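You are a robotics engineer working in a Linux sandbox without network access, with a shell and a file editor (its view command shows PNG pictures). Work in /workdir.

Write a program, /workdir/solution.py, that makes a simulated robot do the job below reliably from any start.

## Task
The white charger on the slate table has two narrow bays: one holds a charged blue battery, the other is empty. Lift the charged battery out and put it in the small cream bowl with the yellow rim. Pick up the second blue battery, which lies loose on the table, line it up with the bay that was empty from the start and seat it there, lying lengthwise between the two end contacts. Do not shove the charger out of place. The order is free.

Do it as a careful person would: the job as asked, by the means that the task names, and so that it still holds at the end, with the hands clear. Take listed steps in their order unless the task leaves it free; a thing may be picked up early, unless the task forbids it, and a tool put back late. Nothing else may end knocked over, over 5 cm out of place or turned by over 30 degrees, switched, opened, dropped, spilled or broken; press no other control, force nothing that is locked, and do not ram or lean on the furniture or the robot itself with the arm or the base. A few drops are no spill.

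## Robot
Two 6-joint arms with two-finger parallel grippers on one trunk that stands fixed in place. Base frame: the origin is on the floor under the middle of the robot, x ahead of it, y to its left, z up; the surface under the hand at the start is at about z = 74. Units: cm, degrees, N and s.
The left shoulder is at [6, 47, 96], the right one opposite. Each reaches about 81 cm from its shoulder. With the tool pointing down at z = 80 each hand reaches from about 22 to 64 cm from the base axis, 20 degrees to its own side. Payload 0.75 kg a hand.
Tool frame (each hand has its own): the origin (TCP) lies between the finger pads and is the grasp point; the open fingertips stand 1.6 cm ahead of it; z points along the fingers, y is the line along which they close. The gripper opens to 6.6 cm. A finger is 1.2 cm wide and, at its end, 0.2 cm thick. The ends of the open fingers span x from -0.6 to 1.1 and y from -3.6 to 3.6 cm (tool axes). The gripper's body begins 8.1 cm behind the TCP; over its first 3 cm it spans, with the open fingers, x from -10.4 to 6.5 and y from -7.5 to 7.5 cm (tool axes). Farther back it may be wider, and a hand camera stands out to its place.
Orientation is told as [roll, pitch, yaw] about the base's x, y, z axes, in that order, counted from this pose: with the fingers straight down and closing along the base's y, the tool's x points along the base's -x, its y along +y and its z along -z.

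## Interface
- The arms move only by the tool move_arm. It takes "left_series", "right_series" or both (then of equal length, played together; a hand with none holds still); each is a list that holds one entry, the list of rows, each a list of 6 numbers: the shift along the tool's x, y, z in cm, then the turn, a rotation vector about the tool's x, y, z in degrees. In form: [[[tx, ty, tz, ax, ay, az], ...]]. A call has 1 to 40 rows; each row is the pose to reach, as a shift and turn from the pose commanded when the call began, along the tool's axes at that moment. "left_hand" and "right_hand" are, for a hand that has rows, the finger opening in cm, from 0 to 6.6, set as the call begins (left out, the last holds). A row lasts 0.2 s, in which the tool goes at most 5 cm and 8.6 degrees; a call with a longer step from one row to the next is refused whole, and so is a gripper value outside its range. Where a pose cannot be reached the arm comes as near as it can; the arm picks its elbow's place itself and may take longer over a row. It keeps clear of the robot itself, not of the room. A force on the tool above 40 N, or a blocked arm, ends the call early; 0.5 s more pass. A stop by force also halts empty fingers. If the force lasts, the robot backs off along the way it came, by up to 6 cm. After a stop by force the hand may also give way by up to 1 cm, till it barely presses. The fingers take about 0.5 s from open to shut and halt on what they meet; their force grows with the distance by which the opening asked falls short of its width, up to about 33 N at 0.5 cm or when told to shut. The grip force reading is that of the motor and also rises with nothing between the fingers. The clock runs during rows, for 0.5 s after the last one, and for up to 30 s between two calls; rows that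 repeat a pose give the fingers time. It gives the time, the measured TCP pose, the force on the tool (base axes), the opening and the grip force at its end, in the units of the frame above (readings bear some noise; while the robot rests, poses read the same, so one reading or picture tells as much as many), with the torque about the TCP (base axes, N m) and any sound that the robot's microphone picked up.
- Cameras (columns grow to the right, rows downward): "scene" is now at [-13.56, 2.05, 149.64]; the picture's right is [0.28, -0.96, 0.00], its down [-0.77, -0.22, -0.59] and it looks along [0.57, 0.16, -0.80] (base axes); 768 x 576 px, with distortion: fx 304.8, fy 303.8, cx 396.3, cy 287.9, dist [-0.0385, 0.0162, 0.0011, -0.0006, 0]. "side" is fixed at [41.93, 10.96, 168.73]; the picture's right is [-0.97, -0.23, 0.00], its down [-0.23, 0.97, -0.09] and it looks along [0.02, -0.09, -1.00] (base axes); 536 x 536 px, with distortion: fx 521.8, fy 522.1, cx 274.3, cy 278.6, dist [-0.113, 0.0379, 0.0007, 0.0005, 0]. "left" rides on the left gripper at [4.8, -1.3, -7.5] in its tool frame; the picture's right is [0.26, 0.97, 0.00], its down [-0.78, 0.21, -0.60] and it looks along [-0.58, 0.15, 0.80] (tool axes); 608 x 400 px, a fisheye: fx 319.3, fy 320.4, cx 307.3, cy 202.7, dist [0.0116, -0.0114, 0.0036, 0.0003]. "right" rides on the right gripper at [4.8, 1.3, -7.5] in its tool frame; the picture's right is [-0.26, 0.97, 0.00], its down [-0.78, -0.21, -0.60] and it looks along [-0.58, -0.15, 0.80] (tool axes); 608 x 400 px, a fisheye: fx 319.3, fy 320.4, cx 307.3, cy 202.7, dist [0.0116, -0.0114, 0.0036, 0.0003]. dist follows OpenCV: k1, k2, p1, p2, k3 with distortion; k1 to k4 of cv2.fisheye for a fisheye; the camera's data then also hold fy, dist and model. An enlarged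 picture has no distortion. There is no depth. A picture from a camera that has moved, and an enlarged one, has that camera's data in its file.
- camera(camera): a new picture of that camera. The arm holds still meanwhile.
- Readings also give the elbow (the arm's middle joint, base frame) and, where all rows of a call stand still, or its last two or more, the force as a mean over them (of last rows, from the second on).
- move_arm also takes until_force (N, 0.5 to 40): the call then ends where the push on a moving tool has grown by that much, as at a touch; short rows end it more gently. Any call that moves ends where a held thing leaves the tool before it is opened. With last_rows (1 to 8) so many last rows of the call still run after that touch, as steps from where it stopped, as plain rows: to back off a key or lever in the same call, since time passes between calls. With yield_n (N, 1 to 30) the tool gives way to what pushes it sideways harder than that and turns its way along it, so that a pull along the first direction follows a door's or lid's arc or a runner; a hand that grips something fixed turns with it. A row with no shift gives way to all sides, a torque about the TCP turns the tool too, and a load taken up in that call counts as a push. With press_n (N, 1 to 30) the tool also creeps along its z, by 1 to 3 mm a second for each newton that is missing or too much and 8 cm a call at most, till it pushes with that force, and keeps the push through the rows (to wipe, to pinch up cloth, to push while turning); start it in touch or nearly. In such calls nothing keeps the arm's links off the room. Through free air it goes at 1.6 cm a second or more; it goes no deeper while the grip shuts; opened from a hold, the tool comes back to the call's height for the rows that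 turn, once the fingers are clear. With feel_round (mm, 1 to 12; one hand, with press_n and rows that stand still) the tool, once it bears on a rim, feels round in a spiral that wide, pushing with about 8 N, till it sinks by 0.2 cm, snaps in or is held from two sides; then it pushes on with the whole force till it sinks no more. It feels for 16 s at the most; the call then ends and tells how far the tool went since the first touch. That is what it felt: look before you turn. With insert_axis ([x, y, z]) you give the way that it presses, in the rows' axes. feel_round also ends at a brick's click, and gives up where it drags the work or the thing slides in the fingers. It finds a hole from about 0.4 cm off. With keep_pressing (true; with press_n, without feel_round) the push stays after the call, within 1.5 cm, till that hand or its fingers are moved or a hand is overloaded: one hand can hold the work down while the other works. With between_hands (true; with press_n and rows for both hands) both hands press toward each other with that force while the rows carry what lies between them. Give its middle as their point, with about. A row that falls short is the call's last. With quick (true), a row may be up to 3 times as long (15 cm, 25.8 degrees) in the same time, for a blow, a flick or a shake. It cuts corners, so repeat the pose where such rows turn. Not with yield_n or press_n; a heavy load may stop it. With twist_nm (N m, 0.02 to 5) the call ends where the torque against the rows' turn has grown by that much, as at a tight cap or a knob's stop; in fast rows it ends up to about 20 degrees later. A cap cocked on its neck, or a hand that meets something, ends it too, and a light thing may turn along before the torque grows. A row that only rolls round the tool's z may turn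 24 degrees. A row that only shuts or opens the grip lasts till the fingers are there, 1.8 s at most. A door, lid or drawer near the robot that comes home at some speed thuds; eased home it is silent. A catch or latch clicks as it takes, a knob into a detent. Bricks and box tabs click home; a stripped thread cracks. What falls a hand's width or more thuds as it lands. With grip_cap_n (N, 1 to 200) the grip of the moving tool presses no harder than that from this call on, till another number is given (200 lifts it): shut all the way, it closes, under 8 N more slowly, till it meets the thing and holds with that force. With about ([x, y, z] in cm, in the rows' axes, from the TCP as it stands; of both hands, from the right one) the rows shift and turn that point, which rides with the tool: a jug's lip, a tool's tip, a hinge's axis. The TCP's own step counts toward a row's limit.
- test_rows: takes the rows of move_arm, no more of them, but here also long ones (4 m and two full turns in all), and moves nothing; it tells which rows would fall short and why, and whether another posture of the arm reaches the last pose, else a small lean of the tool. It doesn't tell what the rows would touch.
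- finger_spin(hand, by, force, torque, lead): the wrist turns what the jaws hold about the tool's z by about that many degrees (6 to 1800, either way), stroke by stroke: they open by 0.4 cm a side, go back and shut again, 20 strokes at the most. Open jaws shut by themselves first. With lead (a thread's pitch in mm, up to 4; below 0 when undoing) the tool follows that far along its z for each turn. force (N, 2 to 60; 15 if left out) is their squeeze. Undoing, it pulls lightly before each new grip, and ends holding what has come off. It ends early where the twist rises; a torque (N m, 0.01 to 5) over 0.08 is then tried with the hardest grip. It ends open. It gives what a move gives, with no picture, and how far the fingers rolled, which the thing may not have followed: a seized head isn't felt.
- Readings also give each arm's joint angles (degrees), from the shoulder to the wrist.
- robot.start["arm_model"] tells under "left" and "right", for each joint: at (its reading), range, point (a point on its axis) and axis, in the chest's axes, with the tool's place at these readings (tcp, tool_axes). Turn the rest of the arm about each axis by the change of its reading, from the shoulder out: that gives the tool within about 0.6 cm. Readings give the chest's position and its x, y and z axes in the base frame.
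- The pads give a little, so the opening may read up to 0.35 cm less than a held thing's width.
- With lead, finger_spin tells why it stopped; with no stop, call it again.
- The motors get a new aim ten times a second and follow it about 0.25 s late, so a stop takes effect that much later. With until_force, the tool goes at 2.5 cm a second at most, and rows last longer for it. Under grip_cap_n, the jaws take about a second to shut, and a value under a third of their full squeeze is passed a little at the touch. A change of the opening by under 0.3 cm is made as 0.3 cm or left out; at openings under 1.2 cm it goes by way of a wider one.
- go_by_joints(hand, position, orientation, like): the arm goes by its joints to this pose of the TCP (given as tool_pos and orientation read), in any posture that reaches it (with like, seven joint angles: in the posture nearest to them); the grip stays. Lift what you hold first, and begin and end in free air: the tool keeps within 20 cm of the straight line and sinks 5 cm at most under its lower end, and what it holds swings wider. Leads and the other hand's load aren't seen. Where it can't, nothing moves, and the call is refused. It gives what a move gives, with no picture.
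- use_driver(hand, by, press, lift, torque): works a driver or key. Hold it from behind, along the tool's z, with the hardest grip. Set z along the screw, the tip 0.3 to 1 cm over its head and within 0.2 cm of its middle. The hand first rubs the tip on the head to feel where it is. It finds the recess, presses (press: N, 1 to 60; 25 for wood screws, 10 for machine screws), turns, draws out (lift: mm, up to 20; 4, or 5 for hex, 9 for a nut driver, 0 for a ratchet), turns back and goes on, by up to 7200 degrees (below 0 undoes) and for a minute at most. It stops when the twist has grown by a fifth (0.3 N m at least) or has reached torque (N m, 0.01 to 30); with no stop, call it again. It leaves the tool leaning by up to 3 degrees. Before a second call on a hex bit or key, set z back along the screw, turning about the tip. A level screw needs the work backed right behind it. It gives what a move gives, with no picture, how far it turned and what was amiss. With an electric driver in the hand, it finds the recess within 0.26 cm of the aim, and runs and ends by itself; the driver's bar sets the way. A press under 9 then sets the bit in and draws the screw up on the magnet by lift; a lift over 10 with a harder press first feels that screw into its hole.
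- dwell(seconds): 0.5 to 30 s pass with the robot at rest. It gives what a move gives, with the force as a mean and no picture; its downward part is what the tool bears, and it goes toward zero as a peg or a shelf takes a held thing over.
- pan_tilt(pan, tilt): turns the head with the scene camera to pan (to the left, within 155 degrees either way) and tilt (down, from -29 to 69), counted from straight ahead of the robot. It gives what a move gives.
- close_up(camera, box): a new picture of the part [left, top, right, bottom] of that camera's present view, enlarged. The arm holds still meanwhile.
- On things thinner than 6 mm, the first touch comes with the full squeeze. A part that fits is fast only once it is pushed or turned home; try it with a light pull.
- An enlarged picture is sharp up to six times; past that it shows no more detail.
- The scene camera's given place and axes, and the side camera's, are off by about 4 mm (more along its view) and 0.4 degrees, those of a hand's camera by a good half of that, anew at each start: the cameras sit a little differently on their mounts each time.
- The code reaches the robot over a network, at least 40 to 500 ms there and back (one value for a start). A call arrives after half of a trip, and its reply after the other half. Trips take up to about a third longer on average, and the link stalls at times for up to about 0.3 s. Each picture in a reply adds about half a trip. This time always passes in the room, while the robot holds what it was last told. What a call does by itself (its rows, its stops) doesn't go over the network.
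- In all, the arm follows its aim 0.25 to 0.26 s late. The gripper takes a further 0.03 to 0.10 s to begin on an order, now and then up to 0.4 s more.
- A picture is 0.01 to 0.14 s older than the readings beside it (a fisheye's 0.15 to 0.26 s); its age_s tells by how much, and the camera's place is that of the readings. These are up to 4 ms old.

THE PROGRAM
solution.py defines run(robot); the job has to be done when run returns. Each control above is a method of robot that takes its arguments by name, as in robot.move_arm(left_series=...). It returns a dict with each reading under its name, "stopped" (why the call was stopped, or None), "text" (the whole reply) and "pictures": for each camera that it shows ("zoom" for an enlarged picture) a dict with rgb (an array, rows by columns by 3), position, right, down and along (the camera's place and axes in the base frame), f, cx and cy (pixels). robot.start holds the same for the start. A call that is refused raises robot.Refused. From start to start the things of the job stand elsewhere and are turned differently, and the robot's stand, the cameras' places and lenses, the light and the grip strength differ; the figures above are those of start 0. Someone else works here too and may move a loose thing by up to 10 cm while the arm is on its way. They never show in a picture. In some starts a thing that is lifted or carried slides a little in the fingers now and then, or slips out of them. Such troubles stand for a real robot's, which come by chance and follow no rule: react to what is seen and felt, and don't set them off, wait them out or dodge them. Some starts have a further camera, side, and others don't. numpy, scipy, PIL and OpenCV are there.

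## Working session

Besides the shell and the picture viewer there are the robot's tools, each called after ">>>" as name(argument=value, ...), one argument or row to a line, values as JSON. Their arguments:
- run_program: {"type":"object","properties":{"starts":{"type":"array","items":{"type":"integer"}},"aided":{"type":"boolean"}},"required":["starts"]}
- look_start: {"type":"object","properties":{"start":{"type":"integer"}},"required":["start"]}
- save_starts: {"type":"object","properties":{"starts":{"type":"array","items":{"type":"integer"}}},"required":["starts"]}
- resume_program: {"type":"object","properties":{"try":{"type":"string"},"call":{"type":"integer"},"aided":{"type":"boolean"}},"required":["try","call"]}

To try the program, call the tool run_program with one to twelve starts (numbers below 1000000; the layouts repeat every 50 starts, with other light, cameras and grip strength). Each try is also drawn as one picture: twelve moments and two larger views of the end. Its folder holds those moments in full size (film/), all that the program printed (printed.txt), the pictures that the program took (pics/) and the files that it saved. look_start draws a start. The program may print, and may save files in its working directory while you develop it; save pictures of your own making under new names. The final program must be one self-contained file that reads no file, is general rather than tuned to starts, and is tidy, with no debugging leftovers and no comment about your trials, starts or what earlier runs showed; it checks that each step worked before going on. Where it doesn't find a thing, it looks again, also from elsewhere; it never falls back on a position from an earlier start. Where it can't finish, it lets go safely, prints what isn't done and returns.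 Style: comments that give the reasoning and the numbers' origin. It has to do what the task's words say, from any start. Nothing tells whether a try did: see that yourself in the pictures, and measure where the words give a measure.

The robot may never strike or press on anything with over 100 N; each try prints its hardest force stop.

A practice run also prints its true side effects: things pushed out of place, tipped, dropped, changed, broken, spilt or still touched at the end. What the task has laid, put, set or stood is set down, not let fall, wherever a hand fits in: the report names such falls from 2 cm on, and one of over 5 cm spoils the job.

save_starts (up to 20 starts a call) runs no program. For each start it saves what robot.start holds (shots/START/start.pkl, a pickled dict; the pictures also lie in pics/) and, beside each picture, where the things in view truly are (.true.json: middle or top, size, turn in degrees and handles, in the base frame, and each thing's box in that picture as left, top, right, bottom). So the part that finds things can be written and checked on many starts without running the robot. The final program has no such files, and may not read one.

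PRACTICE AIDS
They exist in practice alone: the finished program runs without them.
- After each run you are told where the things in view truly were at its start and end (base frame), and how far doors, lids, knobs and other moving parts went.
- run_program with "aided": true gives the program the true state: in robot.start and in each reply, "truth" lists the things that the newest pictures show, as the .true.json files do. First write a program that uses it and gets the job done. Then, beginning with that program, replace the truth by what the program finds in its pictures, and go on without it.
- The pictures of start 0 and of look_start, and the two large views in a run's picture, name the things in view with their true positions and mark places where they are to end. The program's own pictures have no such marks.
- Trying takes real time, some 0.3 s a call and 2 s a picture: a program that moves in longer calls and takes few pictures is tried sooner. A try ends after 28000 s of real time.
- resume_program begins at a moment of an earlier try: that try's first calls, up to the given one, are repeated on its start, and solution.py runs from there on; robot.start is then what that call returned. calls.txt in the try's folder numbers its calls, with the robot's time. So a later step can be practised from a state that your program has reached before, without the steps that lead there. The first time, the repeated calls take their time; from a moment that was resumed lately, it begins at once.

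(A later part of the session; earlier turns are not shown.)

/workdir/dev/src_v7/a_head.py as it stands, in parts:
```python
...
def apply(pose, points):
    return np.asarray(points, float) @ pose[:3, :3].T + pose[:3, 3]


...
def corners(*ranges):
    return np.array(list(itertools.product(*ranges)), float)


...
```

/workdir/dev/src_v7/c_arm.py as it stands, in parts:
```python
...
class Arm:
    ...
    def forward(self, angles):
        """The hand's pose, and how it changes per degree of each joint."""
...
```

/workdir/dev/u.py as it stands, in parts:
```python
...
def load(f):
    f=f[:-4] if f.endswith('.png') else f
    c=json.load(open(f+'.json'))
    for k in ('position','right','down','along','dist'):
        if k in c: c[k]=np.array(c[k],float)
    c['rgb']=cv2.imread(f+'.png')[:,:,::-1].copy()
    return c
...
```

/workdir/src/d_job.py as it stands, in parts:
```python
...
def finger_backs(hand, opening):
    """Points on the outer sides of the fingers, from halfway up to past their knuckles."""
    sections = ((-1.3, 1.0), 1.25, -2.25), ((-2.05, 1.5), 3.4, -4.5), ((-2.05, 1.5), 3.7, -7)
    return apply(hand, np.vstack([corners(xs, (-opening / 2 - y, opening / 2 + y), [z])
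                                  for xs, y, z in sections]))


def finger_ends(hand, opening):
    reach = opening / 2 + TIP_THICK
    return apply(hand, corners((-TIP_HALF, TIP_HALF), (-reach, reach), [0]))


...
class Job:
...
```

View /tmp/end.png

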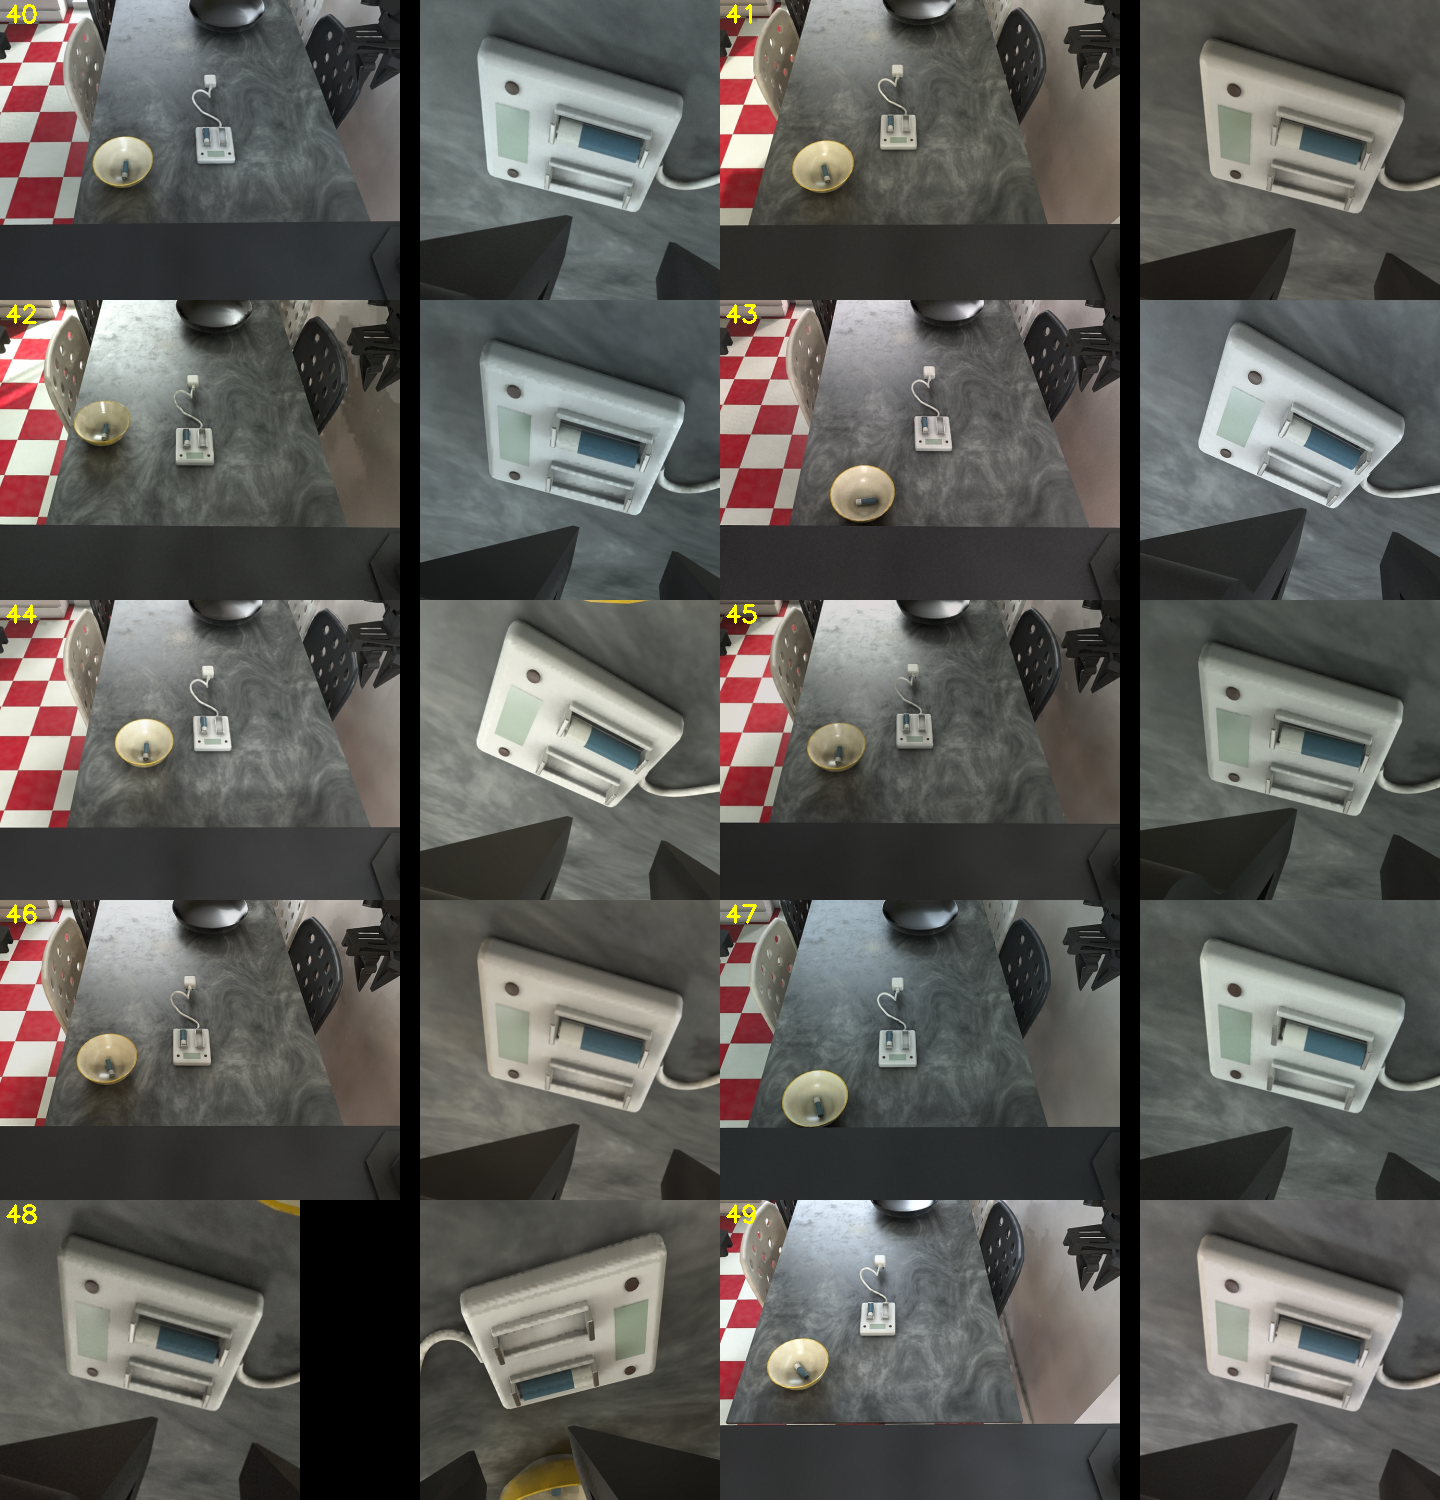

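View /tmp/seq.png

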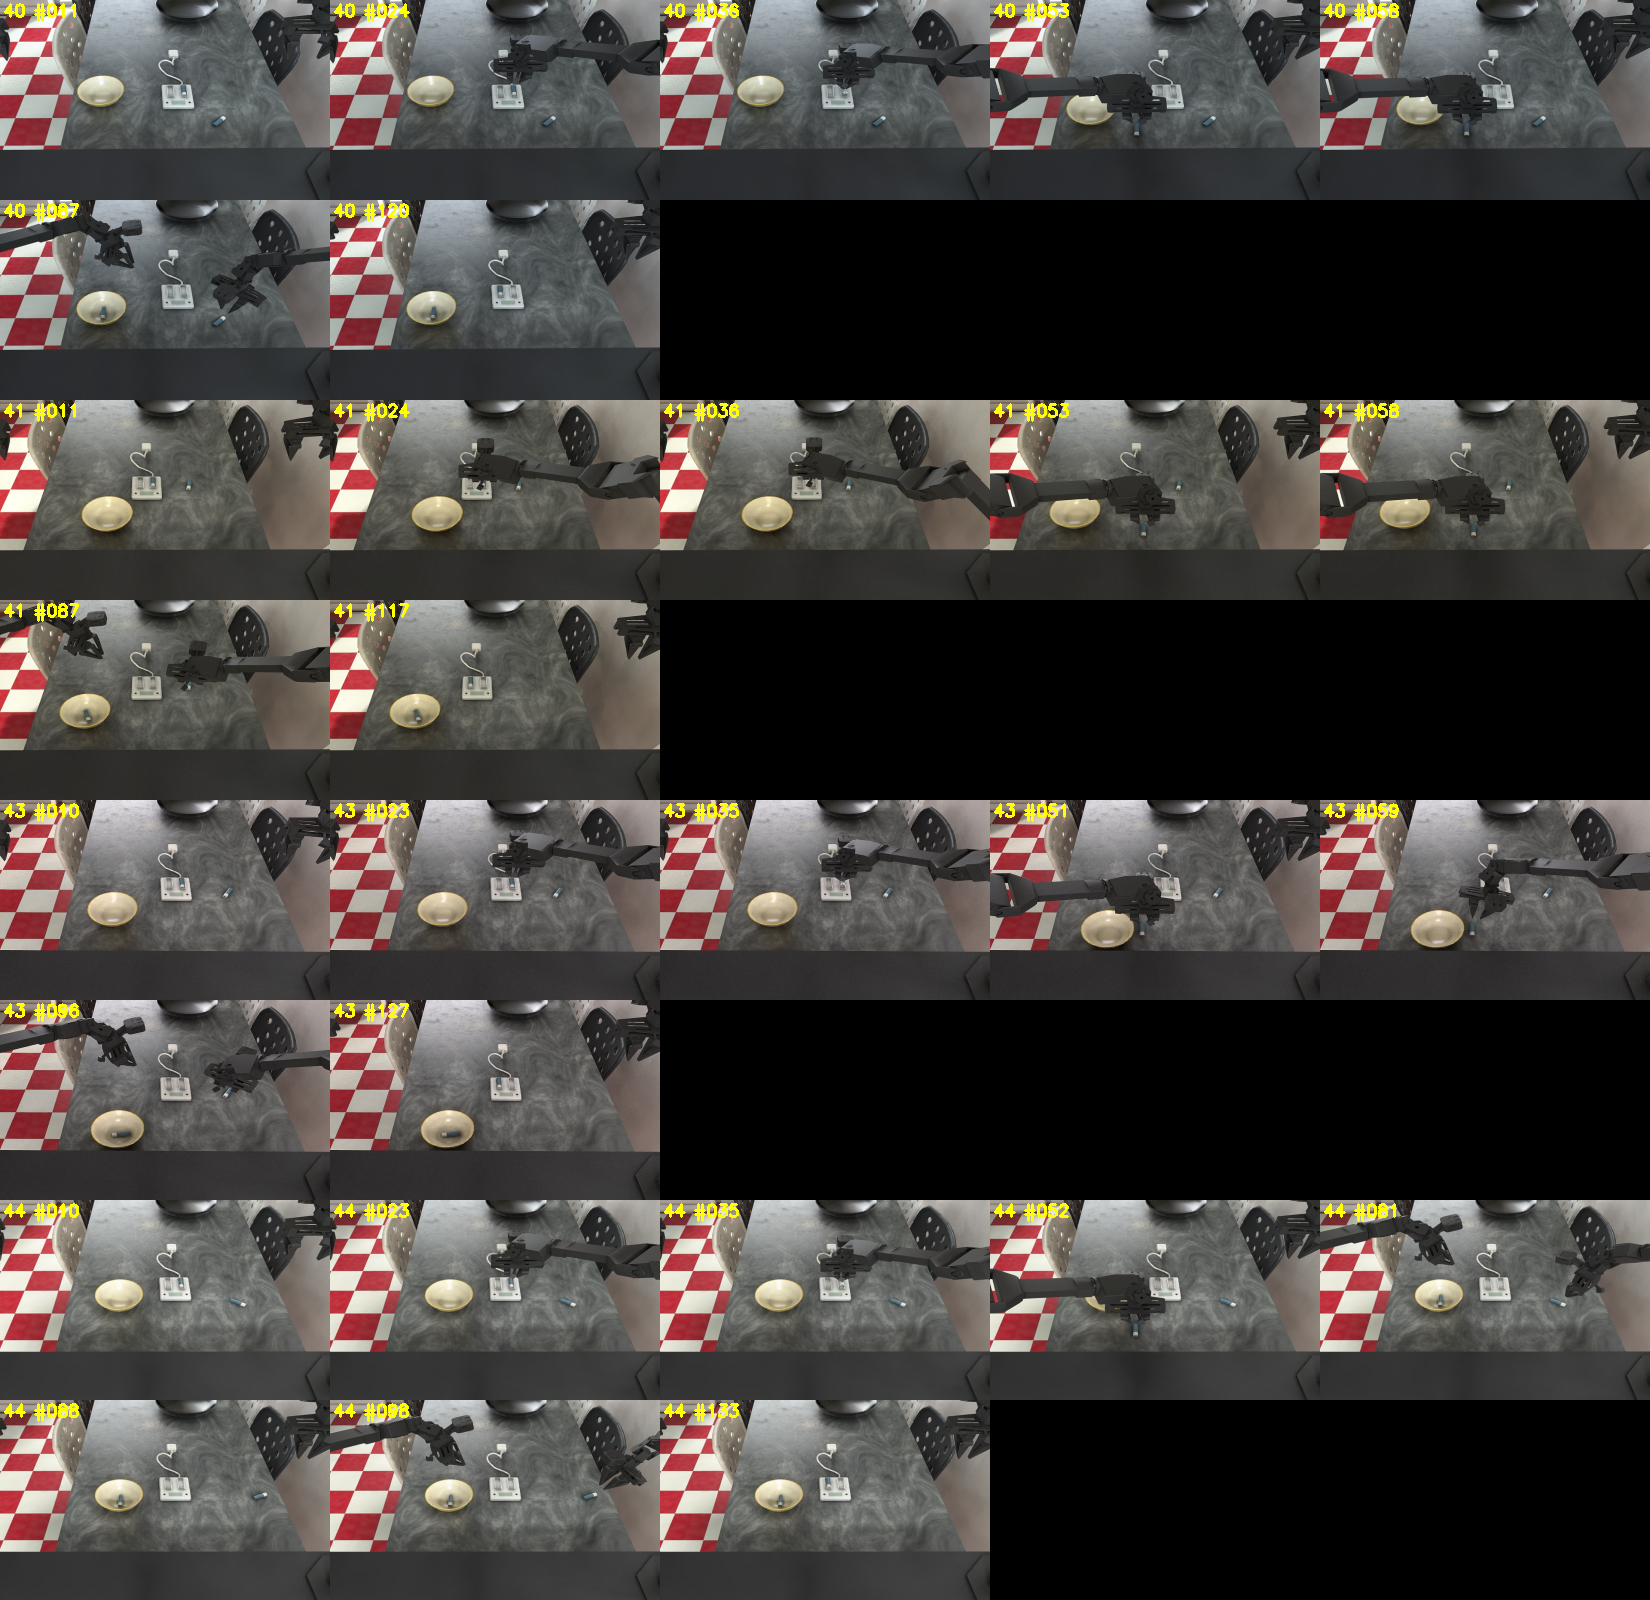

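>>> run_program(
  starts=[1003,2017,3024,4038,5041,6049,7055,8062,9076,10083,11090,12097],
)

```text
start 1003: the program ran to its end; ended at 189 s after 81 calls; force stops 0; side effects: none; picture: runs/026_start1003/film.png
truly, at the start (base frame, cm): rechargeable cell middle [46.2, -12.1, 76.7], turned -90.0 degrees; small mixing bowl middle [27.2, 7.5, 76.8], turned -84.0 degrees; rechargeable cell middle [32.0, -28.8, 74.7], turned 44.0 degrees; left charger bay top [46.2, -7.8, 76.0], turned -90.0 degrees; cell charger middle [44.6, -10.0, 75.6], turned -90.0 degrees; cell charger cord middle [57.6, -8.4, 77.2]
truly, at the end (base frame, cm): rechargeable cell middle [27.1, 7.1, 75.2], turned 9.0 degrees; small mixing bowl middle [27.2, 7.5, 76.8], turned -84.0 degrees; rechargeable cell middle [46.4, -7.9, 76.7], turned -89.0 degrees; left charger bay top [46.2, -7.8, 76.0], turned -90.0 degrees; cell charger middle [44.6, -10.0, 75.6], turned -90.0 degrees
Done: the loose cell seated in the empty bay.
Done: the charged cell in the bowl.

start 2017: the program ran to its end; ended at 250 s after 104 calls; force stops 0; side effects: none; picture: runs/026_start2017/film.png
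truly, at the start (base frame, cm): rechargeable cell middle [51.3, -7.1, 76.7], turned -90.0 degrees; small mixing bowl middle [38.6, 22.3, 76.8], turned 24.0 degrees; rechargeable cell middle [35.2, -17.8, 74.7], turned -53.0 degrees; left charger bay top [51.2, -2.8, 76.0], turned -90.0 degrees; cell charger middle [49.7, -5.0, 75.6], turned -90.0 degrees; cell charger cord middle [62.6, -3.4, 77.2]; cell charger plug middle [73.0, -5.0, 76.1], turned -90.0 degrees
truly, at the end (base frame, cm): rechargeable cell middle [38.7, 22.5, 75.2], turned -50.0 degrees; small mixing bowl middle [38.6, 22.3, 76.8], turned 24.0 degrees; rechargeable cell middle [51.2, -2.7, 76.7], turned -90.0 degrees; left charger bay top [51.2, -2.8, 76.0], turned -90.0 degrees
Done: the loose cell seated in the empty bay.
Done: the charged cell in the bowl.

start 3024: the program ran to its end; ended at 245 s after 110 calls; force stops 0; side effects: none; picture: runs/026_start3024/film.png
truly, at the start (base frame, cm): rechargeable cell middle [51.2, -7.1, 76.7], turned -90.0 degrees; small mixing bowl middle [35.9, 19.1, 76.8], turned 114.0 degrees; rechargeable cell middle [59.2, -22.2, 74.7], turned -138.0 degrees; left charger bay top [51.2, -2.8, 76.0], turned -90.0 degrees; cell charger middle [49.6, -5.0, 75.6], turned -90.0 degrees; cell charger cord middle [62.6, -3.5, 77.2]; cell charger plug middle [73.0, -5.0, 76.1], turned -90.0 degrees
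truly, at the end (base frame, cm): rechargeable cell middle [35.7, 19.2, 75.2], turned -30.0 degrees; small mixing bowl middle [35.9, 19.1, 76.8], turned 114.0 degrees; rechargeable cell middle [51.3, -2.8, 76.7], turned -91.0 degrees; left charger bay top [51.2, -2.7, 76.0], turned -90.0 degrees
Done: the loose cell seated in the empty bay.
Done: the charged cell in the bowl.

start 4038: the program ran to its end; ended at 231 s after 86 calls; force stops 0; side effects: none; picture: runs/026_start4038/film.png
truly, at the start (base frame, cm): rechargeable cell middle [51.2, -12.1, 76.7], turned -90.0 degrees; small mixing bowl middle [34.8, 4.9, 76.8], turned 6.0 degrees; rechargeable cell middle [40.7, -30.7, 74.7], turned 146.0 degrees; left charger bay top [51.2, -7.8, 76.0], turned -90.0 degrees; cell charger middle [49.6, -10.0, 75.6], turned -90.0 degrees; cell charger cord middle [62.6, -8.5, 77.2]
truly, at the end (base frame, cm): rechargeable cell middle [34.5, 4.8, 75.2], turned -30.0 degrees; small mixing bowl middle [34.8, 4.9, 76.8], turned 6.0 degrees; rechargeable cell middle [51.1, -7.9, 76.7], turned -90.0 degrees; left charger bay top [51.2, -7.8, 76.0], turned -90.0 degrees; cell charger middle [49.6, -10.0, 75.6], turned -90.0 degrees
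Looking again: the right arm was stopped: stopped in row 9 (right hand): the arm was blocked (hand on the other arm); the commanded pose is now the measured one.
Done: the loose cell seated in the empty bay.
Done: the charged cell in the bowl.

start 5041: the program ran to its end; ended at 212 s after 98 calls; force stops 0; side effects: none; picture: runs/026_start5041/film.png
truly, at the start (base frame, cm): rechargeable cell middle [51.3, -2.1, 76.7], turned -90.0 degrees; small mixing bowl middle [34.2, 11.7, 76.8], turned -173.0 degrees; rechargeable cell middle [51.5, -14.7, 74.7], turned -103.0 degrees; left charger bay top [51.2, 2.2, 76.0], turned -90.0 degrees; cell charger middle [49.7, 0.0, 75.6], turned -90.0 degrees; cell charger cord middle [62.6, 1.5, 77.2]; cell charger plug middle [73.0, 0.0, 76.1], turned -90.0 degrees
truly, at the end (base frame, cm): rechargeable cell middle [34.0, 11.8, 75.2], turned -90.0 degrees; small mixing bowl middle [34.2, 11.7, 76.8], turned -173.0 degrees; rechargeable cell middle [51.1, 2.3, 76.7], turned -91.0 degrees; left charger bay top [51.2, 2.3, 76.0], turned -90.0 degrees
Done: the loose cell seated in the empty bay.
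Done: the charged cell in the bowl.

start 6049: the program ran to its end; ended at 305 s after 129 calls; force stops 0; side effects: none; picture: runs/026_start6049/film.png
truly, at the start (base frame, cm): rechargeable cell middle [56.3, 2.9, 76.7], turned -90.0 degrees; small mixing bowl middle [36.3, 24.1, 76.8], turned -33.0 degrees; rechargeable cell middle [42.1, -9.9, 74.7], turned -38.0 degrees; left charger bay top [56.2, 7.2, 76.0], turned -90.0 degrees; cell charger middle [54.7, 5.0, 75.6], turned -90.0 degrees; cell charger cord middle [67.6, 6.6, 77.2]
truly, at the end (base frame, cm): rechargeable cell middle [36.7, 24.0, 75.2], turned -69.0 degrees; small mixing bowl middle [36.3, 24.1, 76.8], turned -33.0 degrees; rechargeable cell middle [56.1, 7.1, 76.7], turned 92.0 degrees; left charger bay top [56.2, 7.1, 76.0], turned -90.0 degrees; tray middle [56.0, -75.5, 104.2], turned 0.0 degrees
Looking again: the cell is not where it was expected.
Done: the loose cell seated in the empty bay.
Done: the charged cell in the bowl.

start 7055: the program ran to its end; ended at 287 s after 124 calls; force stops 0; side effects: none; picture: runs/026_start7055/film.png
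truly, at the start (base frame, cm): rechargeable cell middle [46.3, -7.1, 76.7], turned -90.0 degrees; small mixing bowl middle [48.7, 11.8, 76.8], turned -3.0 degrees; rechargeable cell middle [25.6, -19.7, 74.7], turned -150.0 degrees; left charger bay top [46.2, -2.8, 76.0], turned -90.0 degrees; cell charger middle [44.7, -5.0, 75.6], turned -90.0 degrees; cell charger cord middle [57.6, -3.4, 77.2]; cell charger plug middle [68.0, -5.0, 76.1], turned -90.0 degrees
truly, at the end (base frame, cm): rechargeable cell middle [48.7, 11.7, 75.2], turned -130.0 degrees; small mixing bowl middle [48.7, 11.8, 76.8], turned -3.0 degrees; rechargeable cell middle [46.2, -2.7, 76.7], turned -90.0 degrees; left charger bay top [46.2, -2.8, 76.0], turned -90.0 degrees
Done: the loose cell seated in the empty bay.
Done: the charged cell in the bowl.

start 8062: the program ran to its end; ended at 215 s after 102 calls; force stops 0; side effects: none; picture: runs/026_start8062/film.png
truly, at the start (base frame, cm): rechargeable cell middle [46.3, -12.1, 76.7], turned -90.0 degrees; small mixing bowl middle [48.6, 10.9, 76.8], turned 96.0 degrees; rechargeable cell middle [53.4, -31.4, 74.7], turned 176.0 degrees; left charger bay top [46.2, -7.8, 76.0], turned -90.0 degrees; cell charger middle [44.7, -10.0, 75.6], turned -90.0 degrees; cell charger cord middle [57.6, -8.4, 77.2]; cell charger plug middle [68.0, -10.0, 76.1], turned -90.0 degrees
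truly, at the end (base frame, cm): rechargeable cell middle [48.4, 11.1, 75.2], turned -130.0 degrees; small mixing bowl middle [48.6, 10.9, 76.8], turned 96.0 degrees; rechargeable cell middle [46.2, -7.7, 76.7], turned -89.0 degrees; left charger bay top [46.2, -7.7, 76.0], turned -90.0 degrees; cell charger middle [44.7, -9.9, 75.6], turned -90.0 degrees; cell charger cord middle [57.6, -8.4, 77.2]
Done: the loose cell seated in the empty bay.
Done: the charged cell in the bowl.

start 9076: the program ran to its end; ended at 226 s after 99 calls; force stops 0; side effects: none; picture: runs/026_start9076/film.png
truly, at the start (base frame, cm): rechargeable cell middle [46.2, -7.1, 76.7], turned -90.0 degrees; small mixing bowl middle [33.7, 20.6, 76.8], turned 61.0 degrees; rechargeable cell middle [30.6, -10.3, 74.7], turned -166.0 degrees; left charger bay top [46.2, -2.8, 76.0], turned -90.0 degrees; cell charger middle [44.6, -5.0, 75.6], turned -90.0 degrees; cell charger cord middle [57.6, -3.4, 77.2]; cell charger plug middle [68.0, -5.0, 76.1], turned -90.0 degrees
truly, at the end (base frame, cm): rechargeable cell middle [33.2, 20.9, 75.2], turned -129.0 degrees; small mixing bowl middle [33.7, 20.6, 76.8], turned 61.0 degrees; rechargeable cell middle [46.0, -2.8, 76.7], turned -90.0 degrees; left charger bay top [46.2, -2.8, 76.0], turned -90.0 degrees; cell charger middle [44.6, -5.0, 75.6], turned -90.0 degrees
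Done: the loose cell seated in the empty bay.
Done: the charged cell in the bowl.

start 10083: the program ran to its end; ended at 310 s after 116 calls; force stops 0; side effects: none; picture: runs/026_start10083/film.png
truly, at the start (base frame, cm): rechargeable cell middle [46.2, -7.1, 76.7], turned -90.0 degrees; small mixing bowl middle [40.1, 21.4, 76.8], turned -45.0 degrees; rechargeable cell middle [31.6, -24.1, 74.7], turned 125.0 degrees; left charger bay top [46.2, -2.8, 76.0], turned -90.0 degrees; cell charger middle [44.6, -5.0, 75.6], turned -90.0 degrees; cell charger cord middle [57.6, -3.4, 77.2]; cell charger plug middle [68.0, -5.0, 76.1], turned -90.0 degrees
truly, at the end (base frame, cm): rechargeable cell middle [40.1, 21.2, 75.2], turned -30.0 degrees; small mixing bowl middle [40.1, 21.4, 76.8], turned -45.0 degrees; rechargeable cell middle [46.3, -3.0, 76.7], turned -90.0 degrees; left charger bay top [46.2, -2.8, 76.0], turned -90.0 degrees; cell charger middle [44.6, -5.0, 75.6], turned -90.0 degrees
Looking again: the cell is not where it was expected.
Done: the loose cell seated in the empty bay.
Done: the charged cell in the bowl.

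start 11090: the program ran to its end; ended at 252 s after 104 calls; force stops 0; side effects: none; picture: runs/026_start11090/film.png
truly, at the start (base frame, cm): rechargeable cell middle [46.2, -12.1, 76.7], turned -90.0 degrees; small mixing bowl middle [45.0, 14.8, 76.8], turned -119.0 degrees; rechargeable cell middle [32.8, -22.0, 74.7], turned 44.0 degrees; left charger bay top [46.2, -7.8, 76.0], turned -90.0 degrees; cell charger middle [44.6, -10.0, 75.6], turned -90.0 degrees; cell charger cord middle [57.6, -8.4, 77.2]; cell charger plug middle [68.0, -10.0, 76.1], turned -90.0 degrees
truly, at the end (base frame, cm): rechargeable cell middle [44.8, 14.5, 75.2], turned -90.0 degrees; small mixing bowl middle [45.0, 14.8, 76.8], turned -119.0 degrees; rechargeable cell middle [46.2, -7.5, 76.7], turned -90.0 degrees; left charger bay top [46.2, -7.6, 76.0], turned -90.0 degrees; cell charger middle [44.6, -9.8, 75.6], turned -90.0 degrees
Done: the loose cell seated in the empty bay.
Done: the charged cell in the bowl.

start 12097: the program ran to its end; ended at 266 s after 109 calls; force stops 0; side effects: none; picture: runs/026_start12097/film.png
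truly, at the start (base frame, cm): rechargeable cell middle [46.3, -2.1, 76.7], turned -90.0 degrees; small mixing bowl middle [27.0, 19.0, 76.8], turned -55.0 degrees; rechargeable cell middle [38.3, -20.7, 74.7], turned -120.0 degrees; left charger bay top [46.2, 2.2, 76.0], turned -90.0 degrees; cell charger middle [44.7, 0.0, 75.6], turned -90.0 degrees; cell charger cord middle [57.6, 1.6, 77.2]; cell charger plug middle [68.0, 0.0, 76.1], turned -90.0 degrees
truly, at the end (base frame, cm): rechargeable cell middle [27.0, 18.9, 75.2], turned 130.0 degrees; small mixing bowl middle [27.0, 19.0, 76.8], turned -55.0 degrees; rechargeable cell middle [46.1, 2.3, 76.7], turned -90.0 degrees; left charger bay top [46.2, 2.2, 76.0], turned -90.0 degrees
Looking again: the cell is not where it was expected.
Done: the loose cell seated in the empty bay.
Done: the charged cell in the bowl.
```

```bash
cd /workdir; cat runs/026_start4038/calls.txt | cut -c1-200 | tr '\n' ';'; echo; ls runs/026_start4038/pics | grep png | tr '\n' ' '; ls runs/026_start4038/film; cat runs/026_start4038/pics/013_zoom.json 2>/dev/null | head -40
```

```text
1 1.4 s pan_tilt;2 1.7 s camera;3 2.2 s camera;4 2.7 s camera;5 8.0 s move_arm;6 9.0 s go_by_joints;7 11.7 s move_arm;8 12.7 s go_by_joints;9 13.1 s close_up;10 19.2 s move_arm;11 19.5 s close_up;12 26.4 s move_arm;13 26.7 s close_up;14 40.9 s move_arm;15 42.4 s move_arm;16 49.9 s move_arm;17 50.2 s camera;18 51.0 s close_up;19 54.6 s move_arm;20 54.9 s camera;21 57.6 s move_arm;22 57.9 s camera;23 60.8 s move_arm;24 61.1 s camera;25 62.8 s move_arm;26 65.4 s move_arm;27 65.7 s camera;28 70.9 s move_arm;29 76.7 s move_arm;30 77.1 s camera;31 79.8 s move_arm;32 80.1 s camera;33 84.0 s move_arm;34 85.7 s move_arm;35 89.4 s move_arm;36 89.7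 s camera;37 99.2 s move_arm;38 99.6 s close_up;39 100.8 s move_arm;40 103.3 s move_arm;41 109.0 s move_arm;42 110.1 s go_by_joints;43 116.4 s move_arm;44 117.5 s go_by_joints;45 117.8 s close_up;46 124.0 s move_arm;47 124.3 s close_up;48 130.8 s move_arm;49 131.1 s close_up;50 134.5 s close_up;51 135.7 s move_arm;52 144.7 s move_arm;53 148.5 s move_arm;54 148.8 s camera;55 149.6 s close_up;56 152.8 s move_arm;57 153.2 s camera;58 155.5 s move_arm;59 155.8 s camera;60 158.9 s move_arm;61 159.3 s camera;62 160.8 s move_arm;63 163.8 s move_arm;64 164.2 s camera;65 172.6 s move_arm;66 177.2 s move_arm;67 177.6 s close_up;68 178.1 s camera;69 180.9 s move_arm;70 182.8 s move_arm;71 183.1 s close_up;72 183.7 s camera;73 186.3 s move_arm;74 186.7 s close_up;75 187.2 s camera;76 189.3 s move_arm;77 193.0 s move_arm;78 198.4 s move_arm;79 204.1 s move_arm;80 204.4 s close_up;81 210.6 s move_arm;82 210.9 s close_up;83 217.8 s move_arm;84 218.1 s close_up;85 224.5 s move_arm;86 231.2 s move_arm;
000_left.png 000_right.png 000_scene.png 000_side.png 002_scene.png 003_left.png 004_right.png 010_zoom.png 014_zoom.png 017_zoom.png 023_right.png 024_zoom.png 026_right.png 029_right.png 032_right.png 035_right.png 040_right.png 042_right.png 048_right.png 051_zoom.png 060_zoom.png 063_zoom.png 066_zoom.png 067_zoom.png 072_right.png 073_zoom.png 076_right.png 078_right.png 080_right.png 084_right.png 088_zoom.png 089_right.png 093_zoom.png 094_right.png 096_zoom.png 097_right.png 104_zoom.png 106_zoom.png 109_zoom.png 00_0s.png
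01_13s.png
02_26s.png
03_55s.png
04_71s.png
05_89s.png
06_109s.png
07_131s.png
08_153s.png
09_183s.png
10_204s.png
11_231s.png
```

View /workdir/runs/026_start4038/film.png

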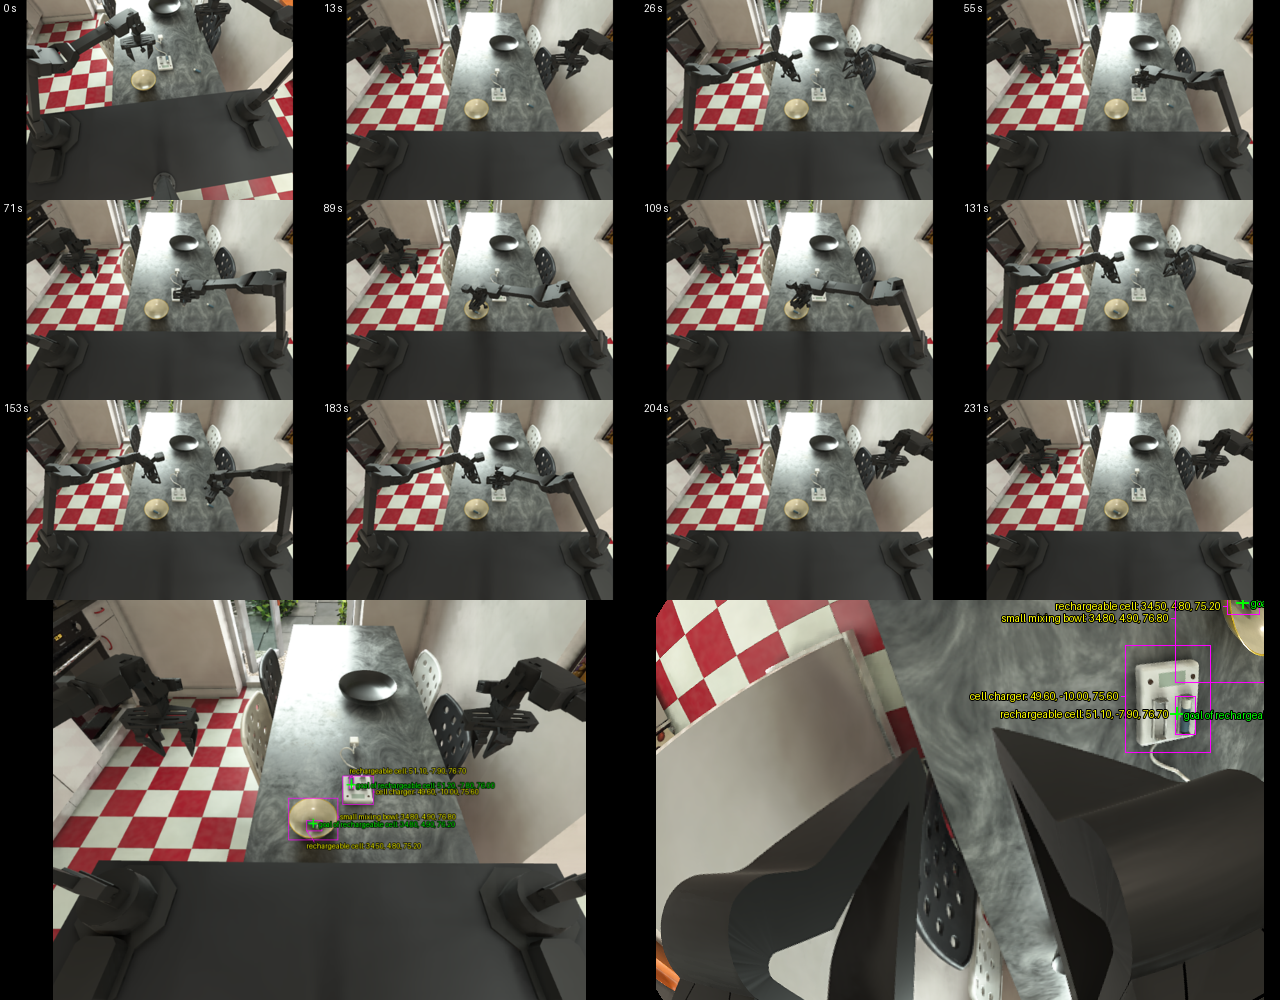

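```bash
cd /workdir; cat dev/t_watch.py | head -40; ls shots | head -5; cat dev/u.py | head -30
```

```text
exec(open('dev/rep.py').read())
import ast,copy
def parse(s,h,t=0): return level(np.array(s.split(),float),float(h))@frame(turn(EY*-float(t)))
rows=[]
for run in sys.argv[1:]:
    try: V=views(run)
    except Exception as e: print(run,'skip',e); continue
    T=open(run+'/dev.txt').read().splitlines(); ch=None; tch=None
    for i,l in enumerate(T):
        if (m:=re.search(r'survey charger \[([^\]]*)\] h(\S+)',l)): ch=parse(m[1],m[2])
        if 'truth' in l and '] [' in l:
            k=l.index('] ['); tr=ast.literal_eval(l[l.index('truth')+6:k+1]); tch=dict(ast.literal_eval(l[k+2:])).get('rger',tch)
        if 'watch in bay' not in l: continue
        a=int(re.search(r'fit#(\d+) cell2',T[i-1])[1]); j=i-2
        while not re.search(r'fit#\d+ cell ',T[j]): j-=1
        m=re.search(r'fit#(\d+) cell \S+ \[([^\]]*)\] h(\S+) t(\S+)',T[j]); b=int(m[1]); g=parse(m[2],m[3],m[4])
        acc=any('correct' in x for x in T[j-3:j] if True) and 'correct' in ''.join(T[j-2:j])
        true=min((np.array(c[0]) for c in tr),key=lambda c:np.linalg.norm(c-g[:3,3]))-[*tch,76]
        out=[]
        def two(along,across,g):
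            c,h,n=fit([along,across],cell_outline,g,[0.3,0.2,0.3,0.01,4,2],0.25); return c,h/n
        def err(c): return (inv(ch)@c)[:3,3]-true
        along,across=V[b],V[a]; c0,q0=two(along,across,g); out.append((err(c0),q0))
        v=copy.copy(along); v.solids=along.solids+[cell_solid(g)]
        seen,hits,n=fit([v],charger_outline,ch,[.5,.5,.5,2,2,2],0.7)
        if hits>=35 and hits>=0.72*n:
            d=ch@inv(seen); v2=copy.copy(along); v2.pose=d@along.pose
            v2.solids=[s for s in along.solids]; c1,q1=two(v2,across,d@g)
        else: c1,q1=c0,q0
        out.append((err(c1),q1))
        c2,h,n2=fit([across],cell_outline,g,[0.4,0.1,0.4,0.01,4,1],0.35); out.append((err(c2),h/max(n2,1)))
        print(run[5:],f'{hits}/{n}','A' if acc else '-',' | '.join(f'{e} {q:.2f}' for e,q in out),f'z {true[2]:.1f}',flush=True)
        rows.append([acc,hits]+[x for e,q in out for x in (*e,q)])
rows=np.array(rows,float); np.save('/tmp/watch.npy',rows)
for name,s in (('accepted',rows[:,0]>0),('not',rows[:,0]==0)):
    print(name,s.sum()); r=rows[s,2:].reshape(-1,3,4); print(' mean',r.mean(0).ravel()); print(' std ',r.std(0).ravel()); print(' max ',abs(r).max(0).ravel())
0
1
10
11
12
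import json,cv2,numpy as np
def load(f):
    f=f[:-4] if f.endswith('.png') else f
    c=json.load(open(f+'.json'))
    for k in ('position','right','down','along','dist'):
        if k in c: c[k]=np.array(c[k],float)
    c['rgb']=cv2.imread(f+'.png')[:,:,::-1].copy()
    return c
def project(c,P):
    d=np.asarray(P,float)-c['position']; x,y,z=d@c['right'],d@c['down'],d@c['along']
    fy=c.get('fy',c['f'])
    if c.get('model')=='fisheye':
        r=np.hypot(x,y)+1e-12; t=np.arctan2(r,z); k=c['dist']; td=t*(1+k[0]*t**2+k[1]*t**4+k[2]*t**6+k[3]*t**8)
        return np.stack([c['cx']+c['f']*td*x/r,c['cy']+fy*td*y/r],-1)
    x=x/z;y=y/z
    if 'dist' in c:
        k=c['dist']; r2=x*x+y*y; g=1+k[0]*r2+k[1]*r2**2+k[4]*r2**3
        x,y=x*g+2*k[2]*x*y+k[3]*(r2+2*x*x),y*g+k[2]*(r2+2*y*y)+2*k[3]*x*y
    return np.stack([c['cx']+c['f']*x,c['cy']+fy*y],-1)
def top(c,x0,y0,z,half,ppc):
    n=int(2*half*ppc); a=(np.arange(n)+.5)/ppc-half
    X,Y=np.meshgrid(x0-a,y0-a,indexing='ij')
    uv=project(c,np.stack([X,Y,np.full_like(X,z)],-1)).astype(np.float32)
    return cv2.remap(c['rgb'],uv[...,0],uv[...,1],cv2.INTER_CUBIC)
```

```bash
cd /workdir; python3 - <<'E'
import cv2,numpy as np
a=[cv2.imread('runs/026_start4038/'+f) for f in ('film/05_89s.png','film/06_109s.png','film/09_183s.png','pics/051_zoom.png')]
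print([x.shape for x in a])
c=[cv2.resize(x[130:400,230:560],(660,540),interpolation=cv2.INTER_CUBIC) for x in a[:3]]+[cv2.resize(a[3],(660,540))]
c=[(255*(x/255.)**0.6).astype(np.uint8) for x in c]
cv2.imwrite('/tmp/c.png',np.vstack([np.hstack(c[:2]),np.hstack(c[2:])]))
E
```

```text
[(400, 640, 3), (400, 640, 3), (400, 640, 3), (608, 608, 3)]
```

View /tmp/c.png

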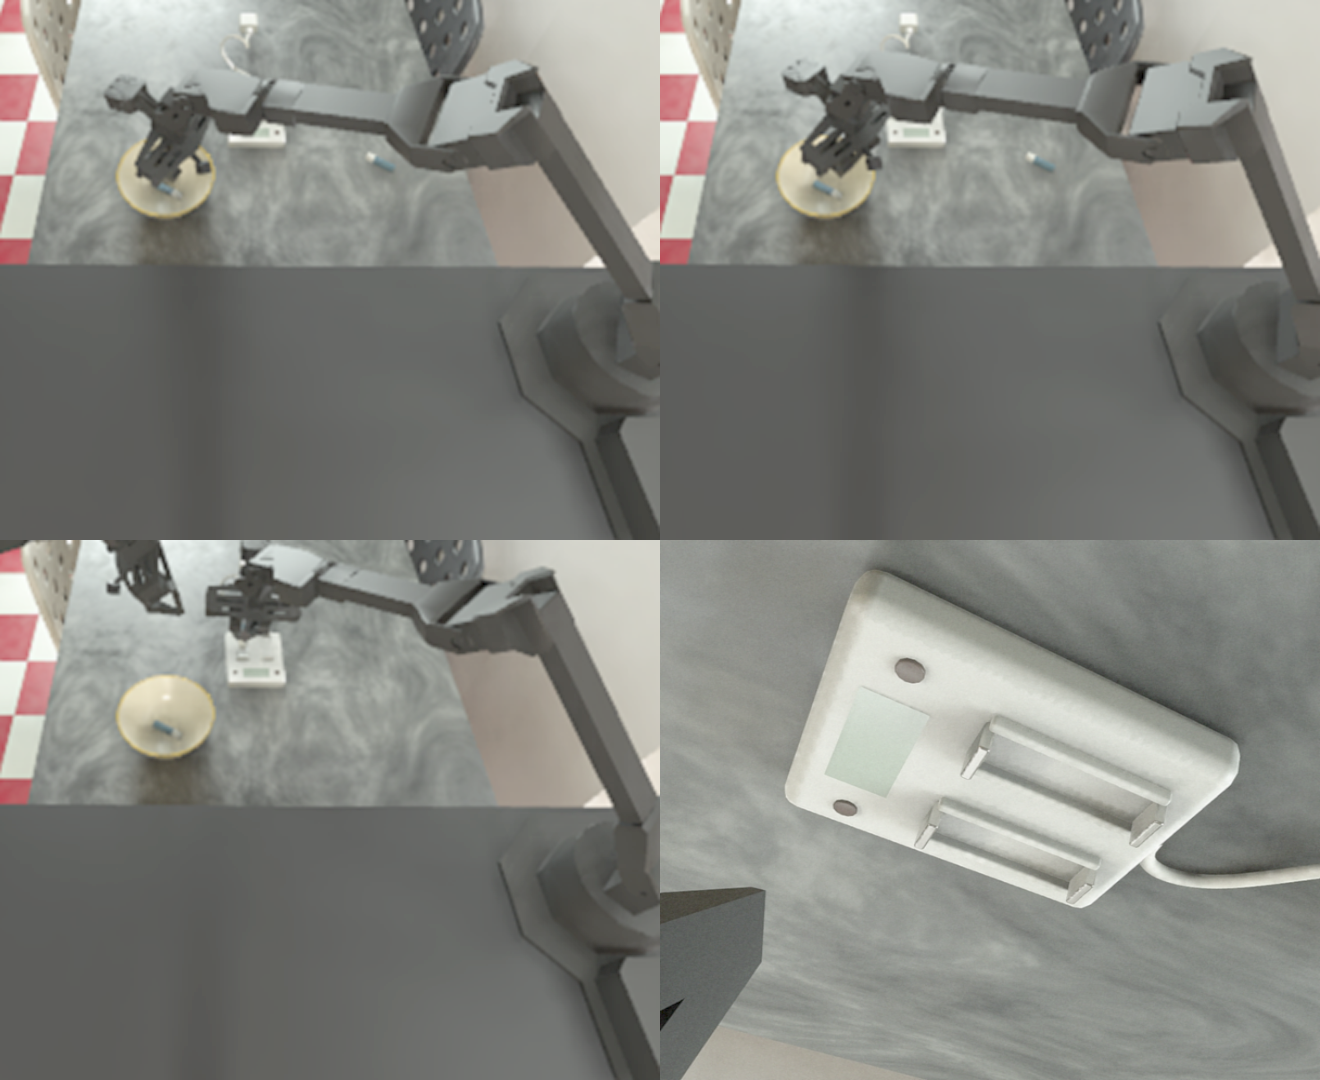

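```bash
cd /workdir; cat > dev/t_gap.py <<'E'
exec(open('dev/rep.py').read())
from scipy.spatial import cKDTree
start=pickle.load(open('shots/0/start.pkl','rb'))
class R: pass
R.start=start; R.Refused=Exception
job=Job(R); arms={a.name:a for a in job.arms}
def cloud(arm,q,opening):
    hand=arm.forward(q)[0]
    cross=np.vstack([corners(np.arange(-2.5,2.6,1.25),np.linspace(-7.5,7.5,13),(-9.7,-11,-12.7)),corners(np.linspace(-10.7,6.2,14),(-2.8,-1.4,0,1.4,2.8),(-9.7,-11,-12.7,-15)),corners((-3.5,0,3.5),(-3.5,0,3.5),np.arange(-14,-26,-1.5))])
    return np.vstack([apply(hand,cross),finger_backs(hand,opening),finger_ends(hand,opening)])
def gap(a,b): return cKDTree(a).query(b)[0].min()
if __name__=='__main__':
  for run in sys.argv[1:]:
    M=pickle.load(open(run+'/dev.pkl','rb'))['moves']; q={}; best=(99,)
    for name,q0,a0,goals,a1,q1,t0,t1 in M:
        o='left' if name=='right' else 'right'
        if o in q:
            c=cloud(arms[o],q[o],6.6 )
            for g in goals[::2]:
                d=gap(c,cloud(arms[name],g,4))
                if d<best[0]: best=(d,name,t0,arms[name].forward(g)[0][:3,3],arms[o].forward(q[o])[0][:3,3])
        q[name]=q1
    print(run[5:],f'{best[0]:.1f}',*best[1:])
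E
python3 dev/t_gap.py runs/02[1234]_* | sort -k2 -n | head -30
```

```text
024_start138 0.1 right 184.5 [35.69 -1.21 83.91] [ 47.79   3.30  90.69]
021_start106 0.3 right 171.8 [ 30.89   0.13  79.13] [ 47.97   3.85  90.93]
022_start113 0.6 right 92.6 [ 33.93   7.18  83.91] [ 46.49   8.69  90.42]
022_start116 1.2 right 198.8 [ 29.30   0.59  80.01] [ 46.86   3.45  91.11]
021_start101 2.0 right 301.7 [46.10 -1.30 79.35] [ 43.60   8.79  91.16]
022_start112 2.1 right 229.0 [31.42 -3.25 81.88] [ 46.61   3.12  90.85]
021_start105 2.5 right 193.1 [ 30.63   0.65  79.20] [ 46.74   8.91  90.73]
023_start126 2.5 right 170.8 [45.83 -2.31 79.30] [ 46.50   8.00  90.85]
022_start123 2.6 right 189.6 [46.46 -1.81 78.88] [ 46.89   8.18  90.76]
023_start132 2.6 right 156.8 [44.45 -7.43 78.98] [ 46.63   3.61  90.80]
023_start129 2.9 right 163.6 [46.16 -1.96 79.58] [ 46.46   8.55  89.98]
023_start135 3.0 right 169.3 [48.48 -8.22 78.98] [ 47.68   3.10  91.00]
023_start133 3.2 right 182.6 [45.92 -1.74 79.08] [ 46.88   8.16  91.05]
023_start124 3.3 right 189.2 [50.94 -1.78 81.29] [ 51.62   8.53  91.30]
024_start139 3.6 right 427.6 [42.94 -2.34 79.60] [ 43.38   9.00  91.83]
023_start131 3.7 right 180.1 [46.29 -3.26 79.05] [ 47.06   8.60  91.77]
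021_start107 3.8 right 168.6 [44.87 -2.37 79.15] [ 46.36   8.67  90.40]
022_start115 3.8 right 158.4 [46.55 -3.37 79.01] [ 47.26   8.46  91.66]
024_start137 3.8 right 341.9 [46.51 -2.99 79.11] [ 43.58   8.76  90.93]
021_start102 3.9 right 190.3 [56.01 -1.75 81.34] [ 53.44   8.39  91.25]
021_start103 4.0 left 151.8 [ 46.82   3.84  90.22] [46.11 -7.83 80.88]
021_start111 4.0 right 183.4 [45.42 -2.46 79.27] [ 46.75   8.73  91.14]
022_start121 4.0 right 213.2 [51.49 -2.88 79.22] [ 51.68   8.33  91.01]
023_start130 4.0 right 216.1 [51.37 -2.70 81.27] [ 51.95   8.70  91.76]
022_start119 4.2 left 197.7 [ 45.75   8.18  89.18] [46.10 -3.20 81.31]
023_start127 4.4 right 172.0 [46.51 -2.59 78.89] [ 46.50   8.47  90.03]
023_start128 4.6 right 184.0 [51.48 -2.74 79.33] [ 51.88   8.72  90.68]
023_start134 4.6 right 181.7 [ 46.07   3.23  80.66] [ 46.48  13.87  90.93]
022_start117 4.8 right 201.1 [51.84 -3.28 79.13] [ 51.26   8.57  89.93]
021_start108 4.9 right 199.8 [50.96 -7.58 79.40] [ 51.81   3.58  91.84]
```

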